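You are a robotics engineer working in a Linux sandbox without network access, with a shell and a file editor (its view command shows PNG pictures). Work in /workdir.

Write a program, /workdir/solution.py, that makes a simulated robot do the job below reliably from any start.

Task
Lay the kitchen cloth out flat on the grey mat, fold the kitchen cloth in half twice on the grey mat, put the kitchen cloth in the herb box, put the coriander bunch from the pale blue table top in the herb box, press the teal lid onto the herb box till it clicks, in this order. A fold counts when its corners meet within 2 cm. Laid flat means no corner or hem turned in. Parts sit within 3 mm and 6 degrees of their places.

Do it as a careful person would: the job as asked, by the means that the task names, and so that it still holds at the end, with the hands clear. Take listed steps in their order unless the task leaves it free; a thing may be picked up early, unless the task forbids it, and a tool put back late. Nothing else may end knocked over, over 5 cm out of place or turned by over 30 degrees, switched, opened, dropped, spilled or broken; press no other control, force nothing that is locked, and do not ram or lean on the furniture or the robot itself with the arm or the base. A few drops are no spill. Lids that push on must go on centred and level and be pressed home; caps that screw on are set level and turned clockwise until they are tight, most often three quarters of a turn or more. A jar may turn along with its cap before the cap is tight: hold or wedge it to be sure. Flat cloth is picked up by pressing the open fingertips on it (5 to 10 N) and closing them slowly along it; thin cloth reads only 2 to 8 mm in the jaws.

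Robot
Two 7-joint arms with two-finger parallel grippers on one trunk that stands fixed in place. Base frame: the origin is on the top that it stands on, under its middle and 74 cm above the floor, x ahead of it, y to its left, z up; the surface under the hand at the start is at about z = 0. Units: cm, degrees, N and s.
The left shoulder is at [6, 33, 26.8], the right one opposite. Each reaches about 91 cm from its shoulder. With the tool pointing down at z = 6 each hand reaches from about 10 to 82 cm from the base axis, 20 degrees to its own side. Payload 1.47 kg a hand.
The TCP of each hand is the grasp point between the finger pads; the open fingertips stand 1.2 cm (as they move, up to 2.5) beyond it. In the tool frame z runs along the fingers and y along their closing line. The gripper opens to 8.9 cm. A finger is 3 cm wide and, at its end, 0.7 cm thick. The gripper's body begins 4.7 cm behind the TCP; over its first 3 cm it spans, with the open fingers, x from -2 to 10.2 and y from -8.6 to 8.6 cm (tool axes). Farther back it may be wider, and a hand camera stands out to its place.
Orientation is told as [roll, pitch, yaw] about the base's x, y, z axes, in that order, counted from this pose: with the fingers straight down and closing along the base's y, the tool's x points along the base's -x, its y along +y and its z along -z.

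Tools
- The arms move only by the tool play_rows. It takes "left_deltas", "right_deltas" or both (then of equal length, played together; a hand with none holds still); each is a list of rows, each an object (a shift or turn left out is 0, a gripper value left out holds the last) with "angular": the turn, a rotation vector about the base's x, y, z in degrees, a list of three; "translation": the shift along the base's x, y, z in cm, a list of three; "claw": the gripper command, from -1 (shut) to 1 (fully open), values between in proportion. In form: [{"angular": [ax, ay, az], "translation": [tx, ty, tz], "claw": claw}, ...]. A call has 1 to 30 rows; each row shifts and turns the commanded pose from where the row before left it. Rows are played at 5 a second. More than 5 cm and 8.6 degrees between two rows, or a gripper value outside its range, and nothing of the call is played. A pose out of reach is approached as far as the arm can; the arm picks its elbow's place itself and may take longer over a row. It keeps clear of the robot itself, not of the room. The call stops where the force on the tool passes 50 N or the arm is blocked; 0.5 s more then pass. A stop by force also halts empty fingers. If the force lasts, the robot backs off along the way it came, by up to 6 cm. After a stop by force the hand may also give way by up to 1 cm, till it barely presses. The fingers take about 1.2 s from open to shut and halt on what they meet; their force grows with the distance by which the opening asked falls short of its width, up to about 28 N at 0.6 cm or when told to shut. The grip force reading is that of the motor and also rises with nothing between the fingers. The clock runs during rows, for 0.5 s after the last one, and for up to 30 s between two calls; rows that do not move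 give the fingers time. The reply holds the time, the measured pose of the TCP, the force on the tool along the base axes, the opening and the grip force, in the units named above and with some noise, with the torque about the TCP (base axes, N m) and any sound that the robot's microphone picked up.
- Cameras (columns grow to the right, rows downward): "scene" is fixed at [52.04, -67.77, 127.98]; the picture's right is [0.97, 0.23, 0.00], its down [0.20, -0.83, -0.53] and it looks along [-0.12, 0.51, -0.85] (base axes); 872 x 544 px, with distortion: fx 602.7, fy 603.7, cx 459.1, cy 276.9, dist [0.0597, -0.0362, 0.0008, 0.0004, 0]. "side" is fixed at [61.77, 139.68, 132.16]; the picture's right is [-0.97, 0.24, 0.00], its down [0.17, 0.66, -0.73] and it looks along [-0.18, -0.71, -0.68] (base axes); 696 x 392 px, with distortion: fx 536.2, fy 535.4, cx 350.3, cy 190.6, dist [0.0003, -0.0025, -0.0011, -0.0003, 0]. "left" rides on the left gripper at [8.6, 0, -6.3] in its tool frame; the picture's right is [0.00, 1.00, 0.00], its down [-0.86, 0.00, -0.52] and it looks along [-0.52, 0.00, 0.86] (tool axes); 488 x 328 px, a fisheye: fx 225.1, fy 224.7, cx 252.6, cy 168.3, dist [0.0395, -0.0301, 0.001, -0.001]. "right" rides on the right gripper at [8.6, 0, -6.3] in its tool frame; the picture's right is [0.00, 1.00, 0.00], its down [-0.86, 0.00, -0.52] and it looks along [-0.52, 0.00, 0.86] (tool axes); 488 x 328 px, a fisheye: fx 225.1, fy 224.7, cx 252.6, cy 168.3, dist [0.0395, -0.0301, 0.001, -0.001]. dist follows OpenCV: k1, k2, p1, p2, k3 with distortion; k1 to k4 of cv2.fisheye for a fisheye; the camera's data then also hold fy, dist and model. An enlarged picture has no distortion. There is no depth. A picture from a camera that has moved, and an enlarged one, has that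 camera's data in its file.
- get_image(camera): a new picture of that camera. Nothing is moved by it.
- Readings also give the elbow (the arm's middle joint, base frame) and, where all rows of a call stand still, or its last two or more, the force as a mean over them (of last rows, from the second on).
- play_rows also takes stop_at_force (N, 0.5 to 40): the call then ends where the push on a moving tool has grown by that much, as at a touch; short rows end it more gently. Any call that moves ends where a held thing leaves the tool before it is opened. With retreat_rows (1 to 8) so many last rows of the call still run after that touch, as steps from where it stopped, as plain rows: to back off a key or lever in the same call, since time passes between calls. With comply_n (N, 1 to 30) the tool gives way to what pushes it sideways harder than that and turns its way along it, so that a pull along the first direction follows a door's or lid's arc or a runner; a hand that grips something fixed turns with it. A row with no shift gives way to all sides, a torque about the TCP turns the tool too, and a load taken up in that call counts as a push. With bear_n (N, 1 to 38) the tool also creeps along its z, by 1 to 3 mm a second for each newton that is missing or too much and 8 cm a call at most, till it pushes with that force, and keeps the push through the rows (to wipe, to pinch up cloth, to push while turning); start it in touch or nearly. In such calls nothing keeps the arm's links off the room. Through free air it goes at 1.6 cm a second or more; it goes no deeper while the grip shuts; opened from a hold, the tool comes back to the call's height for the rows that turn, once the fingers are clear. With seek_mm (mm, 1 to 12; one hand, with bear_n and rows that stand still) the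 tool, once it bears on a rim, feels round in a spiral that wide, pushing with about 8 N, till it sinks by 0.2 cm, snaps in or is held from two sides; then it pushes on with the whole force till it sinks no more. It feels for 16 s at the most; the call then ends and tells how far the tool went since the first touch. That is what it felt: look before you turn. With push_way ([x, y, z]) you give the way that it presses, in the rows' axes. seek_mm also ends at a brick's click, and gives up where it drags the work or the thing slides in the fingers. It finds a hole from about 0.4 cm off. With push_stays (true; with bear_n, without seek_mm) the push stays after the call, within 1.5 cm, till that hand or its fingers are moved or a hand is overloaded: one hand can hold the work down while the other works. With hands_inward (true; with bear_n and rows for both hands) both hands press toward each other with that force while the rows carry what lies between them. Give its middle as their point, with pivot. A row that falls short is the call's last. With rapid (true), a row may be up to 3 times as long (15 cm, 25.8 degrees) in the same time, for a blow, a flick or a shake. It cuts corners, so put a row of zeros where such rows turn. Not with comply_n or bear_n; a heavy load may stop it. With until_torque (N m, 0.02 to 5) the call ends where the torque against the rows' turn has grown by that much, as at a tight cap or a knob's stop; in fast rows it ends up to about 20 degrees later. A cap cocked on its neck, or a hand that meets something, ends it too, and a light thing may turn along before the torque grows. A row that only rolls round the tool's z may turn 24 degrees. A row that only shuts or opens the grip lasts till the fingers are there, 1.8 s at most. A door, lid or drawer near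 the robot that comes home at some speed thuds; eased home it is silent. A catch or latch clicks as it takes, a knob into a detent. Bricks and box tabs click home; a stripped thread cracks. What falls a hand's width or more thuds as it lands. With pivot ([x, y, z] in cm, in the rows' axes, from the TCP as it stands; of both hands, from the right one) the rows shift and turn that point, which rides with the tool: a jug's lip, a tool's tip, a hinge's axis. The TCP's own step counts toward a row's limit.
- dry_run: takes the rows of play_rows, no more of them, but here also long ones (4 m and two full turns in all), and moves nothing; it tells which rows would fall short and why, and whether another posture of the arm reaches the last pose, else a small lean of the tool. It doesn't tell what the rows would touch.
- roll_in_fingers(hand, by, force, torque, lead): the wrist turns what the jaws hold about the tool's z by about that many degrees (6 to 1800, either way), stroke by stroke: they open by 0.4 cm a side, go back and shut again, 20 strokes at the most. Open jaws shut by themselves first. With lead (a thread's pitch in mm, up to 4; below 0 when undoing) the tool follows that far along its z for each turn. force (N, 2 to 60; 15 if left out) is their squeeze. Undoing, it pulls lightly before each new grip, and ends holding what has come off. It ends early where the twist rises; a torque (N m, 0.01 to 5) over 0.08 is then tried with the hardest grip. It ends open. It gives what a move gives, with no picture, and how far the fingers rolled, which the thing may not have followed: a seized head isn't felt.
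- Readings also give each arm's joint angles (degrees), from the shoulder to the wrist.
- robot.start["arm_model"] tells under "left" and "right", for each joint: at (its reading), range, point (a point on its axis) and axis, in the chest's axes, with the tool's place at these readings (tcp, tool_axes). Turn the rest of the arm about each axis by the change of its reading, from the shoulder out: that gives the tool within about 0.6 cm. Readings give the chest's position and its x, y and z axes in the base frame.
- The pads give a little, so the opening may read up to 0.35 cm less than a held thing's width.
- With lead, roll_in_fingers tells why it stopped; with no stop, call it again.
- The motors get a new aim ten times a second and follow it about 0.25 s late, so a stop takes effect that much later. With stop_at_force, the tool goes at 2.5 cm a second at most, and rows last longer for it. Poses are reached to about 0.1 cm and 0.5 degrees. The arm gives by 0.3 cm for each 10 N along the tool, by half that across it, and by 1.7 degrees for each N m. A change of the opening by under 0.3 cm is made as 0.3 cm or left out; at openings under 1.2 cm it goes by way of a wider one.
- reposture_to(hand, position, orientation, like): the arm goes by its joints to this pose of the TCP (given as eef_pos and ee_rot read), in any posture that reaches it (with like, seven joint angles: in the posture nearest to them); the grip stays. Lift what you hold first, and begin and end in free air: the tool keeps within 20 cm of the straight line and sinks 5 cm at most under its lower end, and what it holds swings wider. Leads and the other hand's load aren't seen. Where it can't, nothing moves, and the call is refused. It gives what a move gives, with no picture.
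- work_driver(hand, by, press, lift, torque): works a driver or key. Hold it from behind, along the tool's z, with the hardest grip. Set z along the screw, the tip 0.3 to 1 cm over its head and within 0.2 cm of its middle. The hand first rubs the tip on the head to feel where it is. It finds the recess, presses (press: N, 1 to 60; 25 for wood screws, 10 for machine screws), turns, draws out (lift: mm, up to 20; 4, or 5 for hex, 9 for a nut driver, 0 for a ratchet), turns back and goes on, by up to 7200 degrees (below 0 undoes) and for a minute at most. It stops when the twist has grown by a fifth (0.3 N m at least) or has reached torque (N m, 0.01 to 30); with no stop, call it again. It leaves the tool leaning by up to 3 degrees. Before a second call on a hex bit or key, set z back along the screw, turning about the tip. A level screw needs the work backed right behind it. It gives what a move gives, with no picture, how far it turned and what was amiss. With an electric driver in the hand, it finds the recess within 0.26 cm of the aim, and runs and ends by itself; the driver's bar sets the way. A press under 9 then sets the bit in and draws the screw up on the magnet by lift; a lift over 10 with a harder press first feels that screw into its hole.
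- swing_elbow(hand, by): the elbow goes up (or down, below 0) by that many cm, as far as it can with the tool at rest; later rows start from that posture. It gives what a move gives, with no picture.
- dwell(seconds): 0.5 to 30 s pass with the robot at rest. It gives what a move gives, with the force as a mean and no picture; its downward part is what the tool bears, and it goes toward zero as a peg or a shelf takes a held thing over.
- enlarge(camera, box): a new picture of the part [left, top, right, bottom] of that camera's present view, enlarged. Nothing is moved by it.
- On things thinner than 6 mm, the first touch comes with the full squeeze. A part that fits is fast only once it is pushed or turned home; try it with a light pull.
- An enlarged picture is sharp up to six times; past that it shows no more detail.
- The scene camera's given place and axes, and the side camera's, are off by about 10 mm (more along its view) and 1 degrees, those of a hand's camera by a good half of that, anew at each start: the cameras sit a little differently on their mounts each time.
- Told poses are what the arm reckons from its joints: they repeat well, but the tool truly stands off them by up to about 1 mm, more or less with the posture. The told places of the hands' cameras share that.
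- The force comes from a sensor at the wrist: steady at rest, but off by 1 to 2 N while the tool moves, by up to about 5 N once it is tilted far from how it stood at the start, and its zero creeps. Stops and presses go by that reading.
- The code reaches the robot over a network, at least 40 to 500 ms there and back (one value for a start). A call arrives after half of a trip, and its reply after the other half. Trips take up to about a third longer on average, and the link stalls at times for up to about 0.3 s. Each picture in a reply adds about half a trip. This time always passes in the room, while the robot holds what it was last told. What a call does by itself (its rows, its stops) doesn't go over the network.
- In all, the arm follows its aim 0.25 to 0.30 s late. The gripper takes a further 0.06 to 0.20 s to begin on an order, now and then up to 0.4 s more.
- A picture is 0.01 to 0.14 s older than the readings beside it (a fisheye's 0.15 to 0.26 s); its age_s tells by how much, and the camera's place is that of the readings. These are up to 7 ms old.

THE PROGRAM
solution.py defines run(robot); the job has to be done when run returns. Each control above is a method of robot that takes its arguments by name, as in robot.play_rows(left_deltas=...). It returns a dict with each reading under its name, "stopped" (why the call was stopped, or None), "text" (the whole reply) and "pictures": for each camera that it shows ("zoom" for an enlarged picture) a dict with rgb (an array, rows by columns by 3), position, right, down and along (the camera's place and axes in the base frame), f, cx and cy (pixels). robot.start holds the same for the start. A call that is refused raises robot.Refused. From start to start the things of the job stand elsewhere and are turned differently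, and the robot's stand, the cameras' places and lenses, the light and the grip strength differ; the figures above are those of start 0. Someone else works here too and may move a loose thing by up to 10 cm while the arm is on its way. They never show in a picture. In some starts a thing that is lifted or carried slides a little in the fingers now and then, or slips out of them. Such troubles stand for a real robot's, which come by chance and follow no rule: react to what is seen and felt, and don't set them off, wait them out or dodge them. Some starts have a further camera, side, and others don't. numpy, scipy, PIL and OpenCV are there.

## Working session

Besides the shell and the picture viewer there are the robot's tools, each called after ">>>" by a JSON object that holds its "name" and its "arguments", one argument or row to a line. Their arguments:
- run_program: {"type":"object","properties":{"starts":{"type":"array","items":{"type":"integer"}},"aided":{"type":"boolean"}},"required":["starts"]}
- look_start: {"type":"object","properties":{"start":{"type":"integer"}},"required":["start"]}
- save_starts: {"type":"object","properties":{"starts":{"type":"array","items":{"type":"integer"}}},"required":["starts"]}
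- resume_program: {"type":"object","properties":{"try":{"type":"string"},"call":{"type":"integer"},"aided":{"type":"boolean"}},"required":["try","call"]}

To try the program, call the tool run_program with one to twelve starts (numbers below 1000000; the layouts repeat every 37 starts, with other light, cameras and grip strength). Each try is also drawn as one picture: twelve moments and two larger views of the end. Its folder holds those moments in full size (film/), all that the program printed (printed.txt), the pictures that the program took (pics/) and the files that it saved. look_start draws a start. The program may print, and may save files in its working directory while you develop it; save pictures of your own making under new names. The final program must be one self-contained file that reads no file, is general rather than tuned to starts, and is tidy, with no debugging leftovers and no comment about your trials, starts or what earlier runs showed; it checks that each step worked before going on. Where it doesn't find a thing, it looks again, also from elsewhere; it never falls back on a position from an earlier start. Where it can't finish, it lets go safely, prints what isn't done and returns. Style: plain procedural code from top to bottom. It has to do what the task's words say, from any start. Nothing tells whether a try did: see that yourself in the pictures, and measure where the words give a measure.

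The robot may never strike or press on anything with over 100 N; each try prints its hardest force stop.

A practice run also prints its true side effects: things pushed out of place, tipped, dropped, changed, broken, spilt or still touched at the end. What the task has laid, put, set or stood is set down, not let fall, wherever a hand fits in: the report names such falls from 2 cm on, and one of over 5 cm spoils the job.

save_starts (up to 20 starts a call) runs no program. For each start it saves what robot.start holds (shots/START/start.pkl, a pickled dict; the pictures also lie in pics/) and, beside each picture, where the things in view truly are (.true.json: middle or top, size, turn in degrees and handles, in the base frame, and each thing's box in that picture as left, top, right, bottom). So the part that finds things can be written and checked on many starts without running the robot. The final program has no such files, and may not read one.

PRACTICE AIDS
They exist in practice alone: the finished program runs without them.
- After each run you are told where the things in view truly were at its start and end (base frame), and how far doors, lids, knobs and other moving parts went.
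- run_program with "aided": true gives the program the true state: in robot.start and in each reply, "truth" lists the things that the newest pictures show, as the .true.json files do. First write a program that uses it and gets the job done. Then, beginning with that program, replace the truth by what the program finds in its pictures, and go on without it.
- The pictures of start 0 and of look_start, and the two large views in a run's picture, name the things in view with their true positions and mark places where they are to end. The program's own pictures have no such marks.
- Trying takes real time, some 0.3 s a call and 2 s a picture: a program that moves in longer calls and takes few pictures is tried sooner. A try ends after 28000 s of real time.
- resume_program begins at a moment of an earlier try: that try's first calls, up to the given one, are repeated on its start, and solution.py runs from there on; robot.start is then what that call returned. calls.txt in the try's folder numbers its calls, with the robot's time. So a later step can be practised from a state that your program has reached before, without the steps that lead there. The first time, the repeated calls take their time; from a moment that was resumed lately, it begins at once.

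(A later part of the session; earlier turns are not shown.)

View /tmp/m.png

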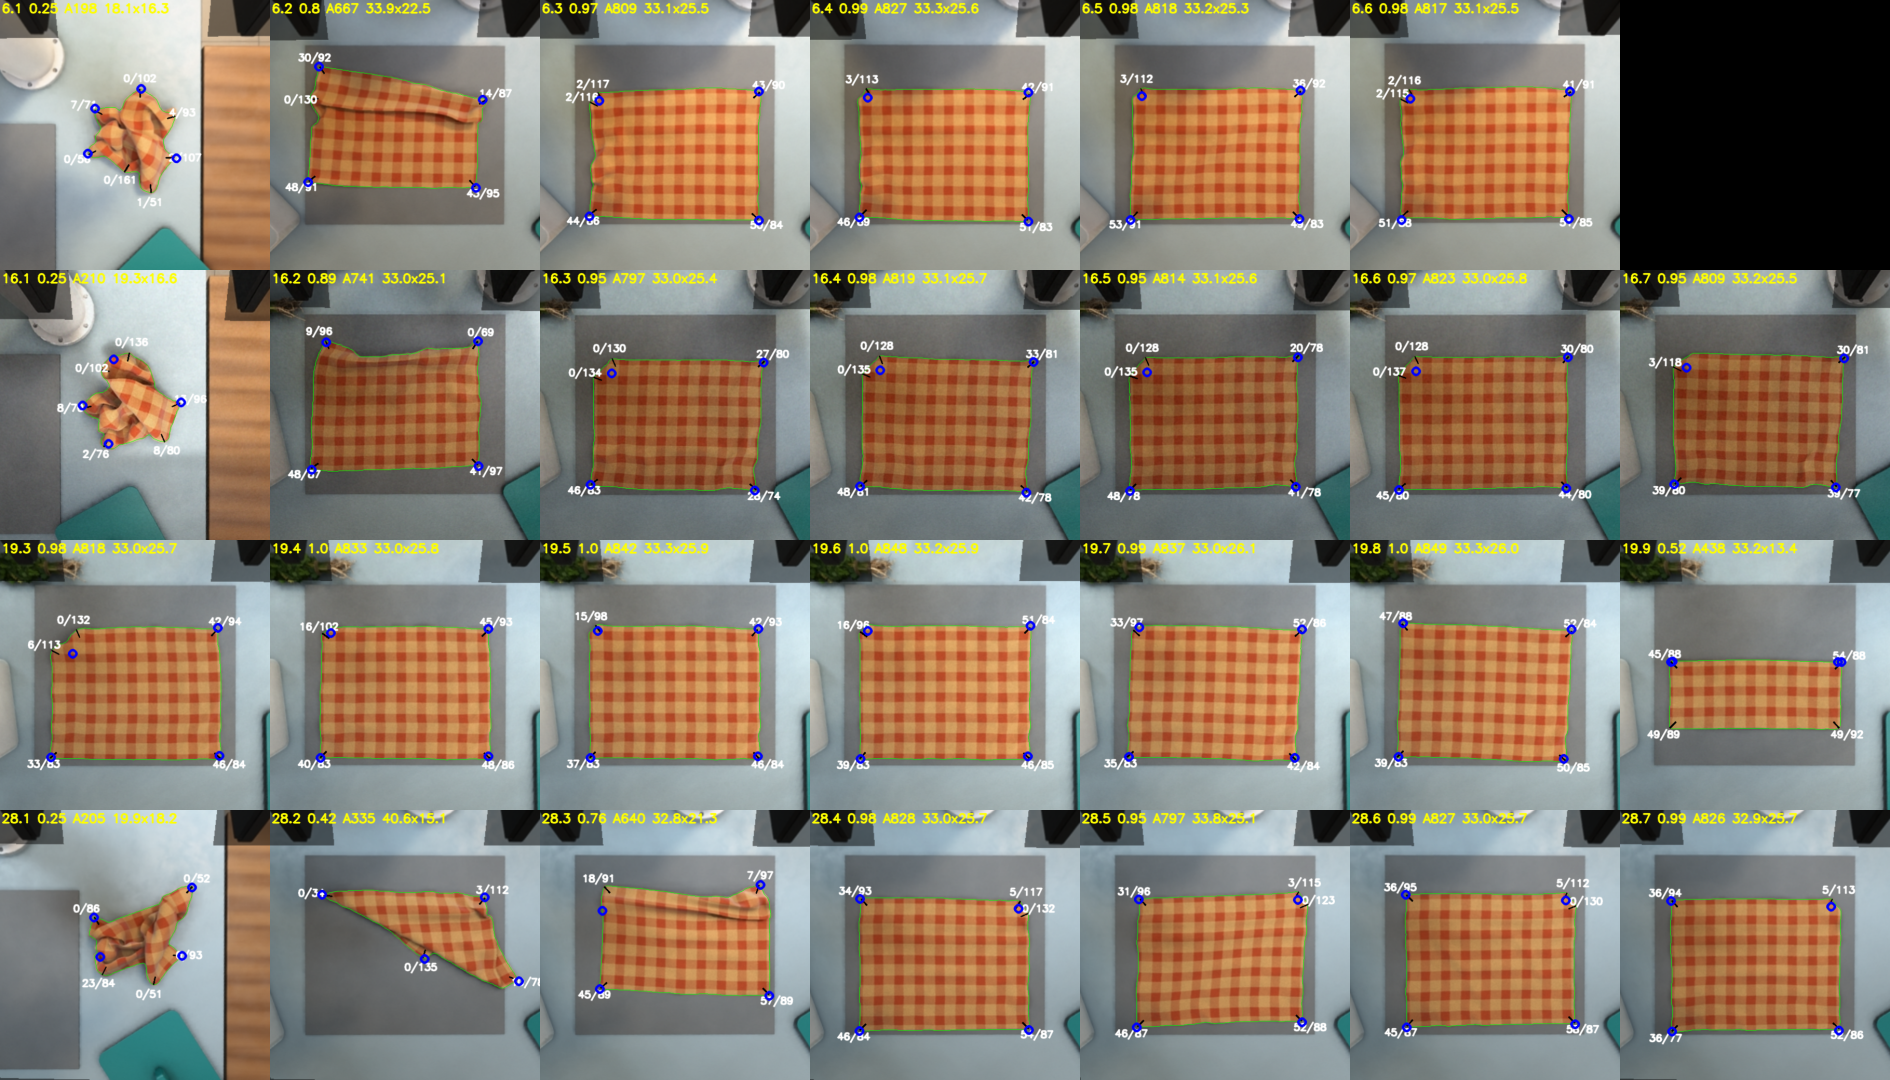

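```bash
cd /workdir/dev; wc -l *.py; cat core.py
```

```text
    35 air0.py
    45 batch.py
   553 cloth.py
   486 cloth_v2.py
   525 cloth_v3.py
   528 cloth_v4.py
   541 cloth_v5.py
   455 core.py
    72 dbg.py
    54 drive.py
    64 exp.py
    14 feas.py
    41 folds.py
    39 folds_v1.py
    21 hang.py
    34 kin.py
     4 last.py
    74 lib0.py
     7 ls.py
    10 mont.py
    17 notip.py
   295 old_cloth.py
   422 old_core.py
    12 quad.py
    13 shapes.py
    22 show.py
    53 study.py
    26 things.py
    24 tipeval.py
    27 tipsdbg.py
    25 tipshow.py
    17 tri.py
    10 tri2.py
    44 x0.py
    28 x1.py
    13 zoomc.py
  4650 total
import cv2
import numpy as np
from scipy import ndimage, optimize
from scipy.spatial.transform import Rotation

HANDS = ("left", "right")
DOWN = np.diag([-1.0, 1.0, -1.0])
WRIST = 24.7
FULL_WIDTH = 8.9
HAND_BALLS = np.array([[0, 0, 0.5, 2.8], [0, 3, -6, 4.0], [0, -3, -6, 4.0], [8.6, 0, -6.3, 2.8], [-0.5, 0, -12, 5.5],
                       [0, 0, -19, 5.0], [0, 0, -25, 5.5]])
STILL = {"translation": [0.0, 0.0, 0.0]}
now = {}


class Trouble(Exception):
    pass


class Clash(Trouble):
    pass


def unit(v):
    v = np.asarray(v, float)
    return v / max(np.linalg.norm(v), 1e-9)


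def heading(v):
    return np.degrees(np.arctan2(v[1], v[0]))


def towards(angle):
    return np.array([np.cos(np.radians(angle)), np.sin(np.radians(angle))])


def wrap(angle, period=360.0):
    return (angle + period / 2) % period - period / 2


def axes_of(pose):
    lean = Rotation.from_rotvec([pose[5], -pose[4], 0], degrees=True)
    return (lean * Rotation.from_euler("z", pose[3], degrees=True)).as_matrix() @ DOWN


def shoulder(hand):
    return np.add(now["model"][hand]["point"][0], now["reading"]["chest position"])


def bearing(hand, xy):
    return heading(np.asarray(xy[:2]) - shoulder(hand)[:2])


def yaw_and_lean(turn):
    fingers = turn.apply([0, 0, -1.0])
    lean = unit(fingers[:2]) * np.degrees(np.arccos(np.clip(-fingers[2], -1, 1)))
    upright = Rotation.from_rotvec([lean[1], -lean[0], 0], degrees=True).inv() * turn
    return heading(upright.apply([1.0, 0, 0])), lean


def pose_of(hand):
    reading = now["reading"]
    place = np.array(reading[hand + "_eef_pos"], float)
    yaw, lean = yaw_and_lean(Rotation.from_euler("xyz", reading[hand + "_ee_rot"], degrees=True))
    wrist = reading[hand + "_joint angles"][6] * np.sign(now["model"][hand]["axis"][6][2])
    guess = bearing(hand, place) + wrist - 180
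    return np.r_[place, guess + wrap(yaw - guess), lean]


def span(hand, pose):
    fingers = axes_of(pose)[:, 2]
    arm = pose[:3] - WRIST * fingers - shoulder(hand)
    return np.linalg.norm(arm - 7.6 * unit(arm - fingers * (arm @ fingers)))


def aim(hand, xy, z, yaw, lean=(0, 0), period=360.0):
    middle = bearing(hand, xy) - 180
    pose = np.r_[xy[0], xy[1], z, middle + wrap(yaw - middle, period), lean]
    outward = towards(bearing(hand, xy))
    for _ in range(45):
        length = span(hand, pose)
        if 20 < length < 61:
            break
        pose[4:] += outward if length >= 61 else -outward
    return pose


def arm_balls(hand, pose):
    """Balls (x, y, z, radius) that cover the hand and the forearm, with the elbow up."""
    axes, base = axes_of(pose), shoulder(hand)
    arm = pose[:3] - WRIST * axes[:, 2] - base
    wrist = arm - 7.6 * unit(arm - axes[:, 2] * (arm @ axes[:, 2]))
    length = np.linalg.norm(wrist)
    along = np.clip((length ** 2 + 29.8 ** 2 - 35.1 ** 2) / (2 * length), -29.8, 29.8)
    elbow = unit(wrist) * along + unit([0, 0, 1] - unit(wrist) * unit(wrist)[2]) * np.sqrt(29.8 ** 2 - along ** 2)
    forearm = np.c_[base + np.linspace(wrist, elbow, 5), np.full(5, 5.7)]
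    return np.vstack([np.c_[pose[:3] + HAND_BALLS[:, :3] @ axes.T, HAND_BALLS[:, 3]], forearm])


def gap_between(first, second):
    return np.min(np.linalg.norm(first[:, None, :3] - second[None, :, :3], axis=2) - first[:, 3:] - second[:, 3])


def clearance(left_poses, right_poses):
    return min(gap_between(arm_balls("left", left), arm_balls("right", right))
               for left, right in zip(left_poses, right_poses))


def strain(hand, pose):
    """How awkward a pose is: 0 for an easy one, 1 and more for one to avoid."""
    twist = max(0, abs(pose[3] - bearing(hand, pose) + 180) - 100) / 35
    return twist ** 2 + np.abs(axes_of(pose)[2, :2]) @ [1.5, 5]


def raised(pose, z):
    return np.r_[pose[:2], z, pose[3:]]


def claw_for(width):
    return float(np.clip(2 * width / FULL_WIDTH - 1, -1, 1))


def play(rows, **options):
    count = len(next(iter(rows.values())))
    for first in range(0, count, 30):
        part = {hand + "_deltas": steps[first:first + 30] for hand, steps in rows.items()}
        now["reading"] = now["robot"].play_rows(**part, **options)
        if now["reading"]["stopped"]:
            break
    return now["reading"]["stopped"]


def move(paths, speed=24.0, widths=None, **options):
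    """Take the hands through their lists of poses in step."""
    count = max(map(len, paths.values()))
    paths = {hand: np.vstack([pose_of(hand), *path, *[path[-1]] * (count - len(path))]) for hand, path in paths.items()}
    legs = np.array([np.diff(path, axis=0) for path in paths.values()])
    turn = np.abs(legs[:, :, 3]) + np.linalg.norm(legs[:, :, 4:], axis=2)
    cost = np.maximum(np.linalg.norm(legs[:, :, :3], axis=2) * 5 / speed, turn / 8.3).max(axis=0)
    marks = np.r_[0, np.cumsum(cost + 1e-6)]
    ticks = np.linspace(0, marks[-1], int(np.ceil(marks[-1])) + 1)
    poses = {hand: np.stack([np.interp(ticks, marks, column) for column in path.T], axis=1)
             for hand, path in paths.items()}
    both = [poses.get(hand, [pose_of(hand)] * len(ticks)) for hand in HANDS]
    if clearance(*both) < min(0, clearance(both[0][:1], both[1][:1])) - 0.5:
        raise Clash("the arms are in each other's way")
    rows = {hand: [] for hand in paths}
    for hand in paths:
        for before, after in zip(poses[hand], poses[hand][1:]):
            turn = Rotation.from_matrix(axes_of(after) @ axes_of(before).T).as_rotvec(degrees=True)
            row = {"translation": (after[:3] - before[:3]).tolist(), "angular": turn.tolist()}
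            if widths and hand in widths:
                row["claw"] = claw_for(widths[hand])
            rows[hand].append(row)
    stopped = play(rows, **options)
    if stopped and "left the tool" in stopped and count == 1:
        move({hand: path[-1:] for hand, path in paths.items()}, speed, widths, **options)
    elif stopped and not options:
        raise Trouble(stopped)


def travel(goals, height=14.0, width=None):
    """Go up to a safe height, across, and down to the goal of each hand."""
    paths = {}
    for hand, goal in goals.items():
        here = pose_of(hand)
        start = here if here[2] > height else aim(hand, here, height, here[3], here[4:])
        end = goal if goal[2] > height else aim(hand, goal, height, goal[3], goal[4:])
        paths[hand] = [start, *way_round(hand, start, end), goal]
    widths = None if width is None else dict.fromkeys(goals, width)
    for first in (paths, *({hand: path} for hand, path in paths.items())):
        try:
            move(first, widths=widths)
        except Clash:
            continue
        for hand in paths.keys() - first.keys():
            move({hand: paths[hand]}, widths=widths)
        return
    raise Clash("the arms are in each other's way")


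def way_round(hand, start, end):
    """Poses from start to end that keep their distance from the hand's own shoulder."""
    base = shoulder(hand)[:2]
    least = min(24.0, *(np.linalg.norm(pose[:2] - base) for pose in (start, end)))
    poses = np.linspace(start, end, 7)[1:]
    for pose in poses:
        pose[:2] = base + unit(pose[:2] - base) * max(least, np.linalg.norm(pose[:2] - base))
    return poses


def set_jaws(hands, width):
    play({hand: [{"claw": claw_for(width)}] for hand in hands})


def rest(seconds):
    now["reading"] = now["robot"].dwell(seconds=seconds)


def backed(pose, distance):
    return np.r_[pose[:3] - distance * axes_of(pose)[:, 2], pose[3:]]


def width_of(hand):
    return now["reading"][hand + "_width"]


def force_on(hand):
    return np.array(now["reading"][hand + "_wrist_force"])


def joints_for(hand, pose):
    model = now["model"][hand]
    side = np.sign(model["axis"][0][2])
    angle = bearing(hand, pose)
    return [side * angle, 0, 0, 100, 0, 90, side * (angle - pose[3] - 180)]


def settle_posture(hand, pose):
    angles = Rotation.from_matrix(axes_of(pose) @ DOWN).as_euler("xyz", degrees=True)
    now["reading"] = now["robot"].reposture_to(hand=hand, position=pose[:3].tolist(), orientation=angles.tolist(),
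                                               like=[float(a) for a in joints_for(hand, pose)])


def project(picture, points):
    rays = np.asarray(points, float) - picture["position"]
    x, y, z = (rays @ picture[axis] for axis in ("right", "down", "along"))
    if picture.get("model") == "fisheye":
        radius = np.maximum(np.hypot(x, y), 1e-9)
        angle = np.arctan2(radius, z)
        scale = angle * np.polyval([*picture["dist"][3::-1], 1], angle ** 2) / radius
        scale = np.where(angle < 1.15, scale, 1e3)
        u, v = x * scale, y * scale
    else:
        z = np.maximum(z, 1e-3)
        u, v = x / z, y / z
        if picture.get("model") == "radial":
            k1, k2, p1, p2, k3 = picture["dist"]
            r2 = np.minimum(u * u + v * v, 2)
            gain = np.polyval([k3, k2, k1, 1], r2)
            u, v = u * gain + 2 * p1 * u * v + p2 * (r2 + 2 * u * u), v * gain + p1 * (r2 + 2 * v * v) + 2 * p2 * u * v
    return np.stack([picture["f"] * u + picture["cx"], picture.get("fy", picture["f"]) * v + picture["cy"]], axis=-1)


def snap(camera):
    return now["robot"].get_image(camera=camera)["pictures"][camera]


CAMERA_IN_TOOL = np.array([8.6, 0.0, -6.3])
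MAT_SIZE = (39.0, 35.0)
MAT_Z = 0.3


def corrected(picture, error=None):
    error = now["camera_error"][picture["hand"]] if error is None else error
    axes = np.stack([picture["right"], picture["down"], picture["along"]], axis=1)
    turned = axes @ Rotation.from_rotvec(error[3:], degrees=True).as_matrix()
    return dict(picture, position=picture["position"] + axes @ error[:3],
                right=turned[:, 0], down=turned[:, 1], along=turned[:, 2])


def sample(picture, points):
    """Colours at world points, and which of those points the picture shows."""
    pixels = project(picture, points).astype(np.float32)
    u, v = pixels[..., 0], pixels[..., 1]
    height, width = picture["rgb"].shape[:2]
    colours = cv2.remap(picture["rgb"].astype(np.float32), u, v, cv2.INTER_LINEAR, borderMode=cv2.BORDER_REPLICATE)
    rays = np.asarray(points, float) - picture["position"]
    side, low, deep = (rays @ picture[axis] for axis in ("right", "down", "along"))
    fingers = (low > 0.17 * deep) & (np.abs(side) > 0.35 * deep) | (low > 0.62 * deep)
    return colours, (u > 1) & (u < width - 2) & (v > 1) & (v < height - 2) & ~fingers


def plane_view(picture, centre, half, step, origin, axes):
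    """The picture laid out on a square of a plane; rows run along the plane's first axis and columns along its second."""
    ticks = np.arange(-half, half + step / 2, step)
    xy = np.stack(np.meshgrid(centre[0] + ticks, centre[1] + ticks, indexing="ij"), axis=-1)
    colours, seen = sample(picture, origin + xy @ axes)
    return {"rgb": colours, "seen": seen, "xy": xy, "step": step, "picture": picture}


def top_view(picture, centre, half, z, step):
    return plane_view(picture, centre, half, step, np.array([0, 0, z]), np.eye(3)[:2])


def tones(rgb):
    """Log brightness, red over blue, and red over green."""
    logs = np.log(rgb + 8.0)
    return logs.mean(axis=-1), logs[..., 0] - logs[..., 2], logs[..., 0] - logs[..., 1]


def frame_of(angle):
    return np.array([towards(angle), towards(angle + 90)])


def side_points(size, margin, spacing):
    """Points along the sides of a centred rectangle, their outward normals and the numbers of their sides."""
    points, normals, sides = [], [], []
    for side, normal in enumerate(np.array([[1.0, 0], [0, 1], [-1, 0], [0, -1]])):
        reach = size[1 - side % 2] / 2 - margin
        for along in np.arange(-reach, reach + 1e-6, spacing):
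            points.append(normal * size[side % 2] / 2 + along * np.abs(normal[::-1]))
            normals.append(normal)
            sides.append(side)
    return np.array(points), np.array(normals), np.array(sides)


def match_rectangle(view, field, size, gap):
    """The centre, turn and score of the rectangle across whose sides the field falls most evenly."""
    step, best = view["step"], (None, 0.0, -np.inf)
    points, normals, sides = side_points(size, 1.5, 1.5)
    pad = int(np.hypot(*size) / 2 / step + gap / step + 2)
    padded = np.pad(np.where(view["seen"], field, np.nan), pad, constant_values=np.nan).astype(np.float32)
    count = field.shape[0]
    for angle in range(0, 180, 3):
        totals = np.zeros((4, count, count), np.float32)
        inner = np.round((points - gap * normals) @ frame_of(angle) / step).astype(int) + pad
        outer = np.round((points + gap * normals) @ frame_of(angle) / step).astype(int) + pad
        for (a, b), (c, d), side in zip(inner, outer, sides):
            drop = padded[a:a + count, b:b + count] - padded[c:c + count, d:d + count]
            totals[side] += np.nan_to_num(np.clip(drop, -1, 1)) / np.sum(sides == side)
        score = (totals.mean(axis=0) + totals.min(axis=0)) / 2
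        index = np.unravel_index(np.argmax(score), score.shape)
        if score[index] > best[2]:
            best = (view["xy"][index], float(angle), float(score[index]))
    return best


def edge_points(picture, field_of, centre, angle, size, z, reach, least):
    """World points at which the field falls most steeply across the sides of a rectangle, with their sides."""
    points, normals, sides = side_points(size, 2.5, 0.5)
    offsets = np.arange(-reach, reach + 0.01, 0.05)
    lines = centre + (points[:, None] + offsets[None, :, None] * normals[:, None]) @ frame_of(angle)
    colours, seen = sample(picture, np.dstack([lines, np.full(lines.shape[:2], z)]))
    field = ndimage.gaussian_filter1d(field_of(colours), 1.0, axis=0)
    fall = -ndimage.gaussian_filter1d(field, 4.0, axis=1, order=1) * 10
    peak = fall.argmax(axis=1)
    rows = np.arange(len(peak))
    good = seen.all(axis=1) & (fall[rows, peak] > least) & (peak > 2) & (peak < len(offsets) - 3)
    return np.c_[lines[rows, peak], np.full(len(rows), z)][good], sides[good]


def side_misfit(points, sides, centre, angle, size):
    local = (points[:, :2] - centre) @ frame_of(angle).T
    return local[np.arange(len(sides)), sides % 2] * np.where(sides < 2, 1, -1) - np.asarray(size)[sides % 2] / 2


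def softened(misfit, slack):
    """Misfits with the large ones played down, for a fit that stray points do not pull off."""
    return np.sign(misfit) * slack * np.sqrt(np.log1p((misfit / slack) ** 2))


def to_plane(picture, rays, z):
    """Where rays, given in the camera's own axes, meet the plane at height z."""
    ways = rays @ np.stack([picture["right"], picture["down"], picture["along"]])
    return picture["position"] + ways * ((z - picture["position"][2]) / ways[:, 2:])


def rays_to(picture, points):
    return (points - picture["position"]) @ np.stack([picture["right"], picture["down"], picture["along"]], axis=1)


def mat_field(rgb):
    """High on the dark grey of the mat and low on the pale blue around it."""
    light, warm, _ = tones(rgb)
    return (np.clip(warm, -0.5, 0.4) - light) / 0.25


def spot_mat(picture):
    view = top_view(picture, picture["position"], 60, MAT_Z, 0.8)
    field = cv2.GaussianBlur(mat_field(view["rgb"]), (0, 0), 0.6)
    return match_rectangle(view, field, MAT_SIZE, 1.3)


def calibrate(pictures, centre, angle):
    """Fit the mat's rectangle and the mounting errors of both hand cameras to the mat's edges in several views."""
    spread = np.tile([0.4, 0.4, 0.4, 0.5, 0.5, 0.5], 2)
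    values = np.r_[centre, angle, MAT_SIZE, np.zeros(12)]

    def camera(picture, values):
        return corrected(picture, values[5:].reshape(2, 6)[HANDS.index(picture["hand"])])

    def misfit(values, edges, slack):
        off = np.concatenate([side_misfit(to_plane(camera(picture, values), rays, MAT_Z), sides, values[:2], values[2],
                                          values[3:5]) for picture, rays, sides in edges])
        return np.r_[softened(off, slack), 0.3 * values[5:] / spread, values[3:5] - MAT_SIZE]

    for reach, slack in ((3.0, 0.5), (1.4, 0.15), (0.8, 0.08)):
        edges = []
        for picture in pictures:
            view = camera(picture, values)
            points, sides = edge_points(view, mat_field, values[:2], values[2], values[3:5], MAT_Z, reach, 0.3)
            edges.append((picture, rays_to(view, points), sides))
        fit = optimize.least_squares(misfit, values, args=(edges, slack), x_scale="jac")
        values = fit.x
    now["camera_error"] = dict(zip(HANDS, values[5:].reshape(2, 6)))
    return {"centre": values[:2], "angle": values[2], "size": values[3:5], "misfit": np.median(np.abs(fit.fun))}


def view_pose(hand, xy, height, yaw=180.0, lean=15.0):
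    """A pose of the hand, as near as the arm gets, with its camera at this height over the place."""
    tilt = -lean * towards(yaw)
    offset = axes_of(np.r_[0, 0, 0, yaw, tilt]) @ CAMERA_IN_TOOL
    place = np.asarray(xy[:2]) - offset[:2]
    radius = np.linalg.norm(place - shoulder(hand)[:2])
    place = place + towards(bearing(hand, place)) * (np.clip(radius, 21, 68) - radius)
    return aim(hand, place, height - offset[2], yaw, tilt)


def shoot(hand, centre=None, half=None, z=0.0):
    """A picture from the hand's camera: all of its view, or enlarged on a square of the table."""
    if centre is None:
        return dict(snap(hand), hand=hand)
    pose = pose_of(hand)
    axes = axes_of(pose)
    lens = dict(now["lenses"][hand], position=pose[:3] + axes @ CAMERA_IN_TOOL, right=axes[:, 1],
                down=axes @ [-0.856, 0, -0.516], along=axes @ [-0.516, 0, 0.856])
    ring = [[*(np.asarray(centre[:2]) + 1.05 * half * towards(angle)), z] for angle in range(0, 360, 15)]
    pixels = np.clip(project(lens, ring), 0, lens["rgb"].shape[1::-1])
    box = [int(v) for v in (*pixels.min(axis=0), *pixels.max(axis=0))]
    return dict(now["robot"].enlarge(camera=hand, box=box)["pictures"]["zoom"], hand=hand)


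def park_pose(hand):
    """A place for the idle hand, high beside the mat."""
    middle = now["mat"]["centre"][1]
    return aim(hand, [36, max(middle + 36, 42) if hand == "left" else min(middle - 36, -10)], 33, -180)


def other(hand):
    return HANDS[1 - HANDS.index(hand)]


def look(hand, centre, half, z=MAT_Z, height=38.0, yaw=180.0):
    """Park the other hand, bring this one over the place and take an enlarged picture of it."""
    travel({other(hand): park_pose(other(hand)), hand: view_pose(hand, centre, height, yaw)}, width=FULL_WIDTH)
    return shoot(hand, centre, half, z)


def survey():
    """Bring both arms into a posture with the elbows up, find the mat and true up the hand cameras on its edges."""
    pictures = []
    for hand, y in (("left", 42), ("right", -10)):
        settle_posture(hand, aim(hand, [40, y], 45, -180, (20, 0)))
    for hand in HANDS:
        pictures.append(shoot(hand))
    centre, angle, score = max(map(spot_mat, pictures), key=lambda found: found[2])
    now["mat"] = {"centre": centre}
    views = []
    for hand in HANDS:
        middle = bearing(hand, centre) - 180
        for turn, height in ((-100, 36), (0, 38), (100, 32)):
            views.append(look(hand, centre, 28, height=height, yaw=middle + turn))
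    now["mat"] = calibrate(pictures + views, centre, angle)
    return pictures
```

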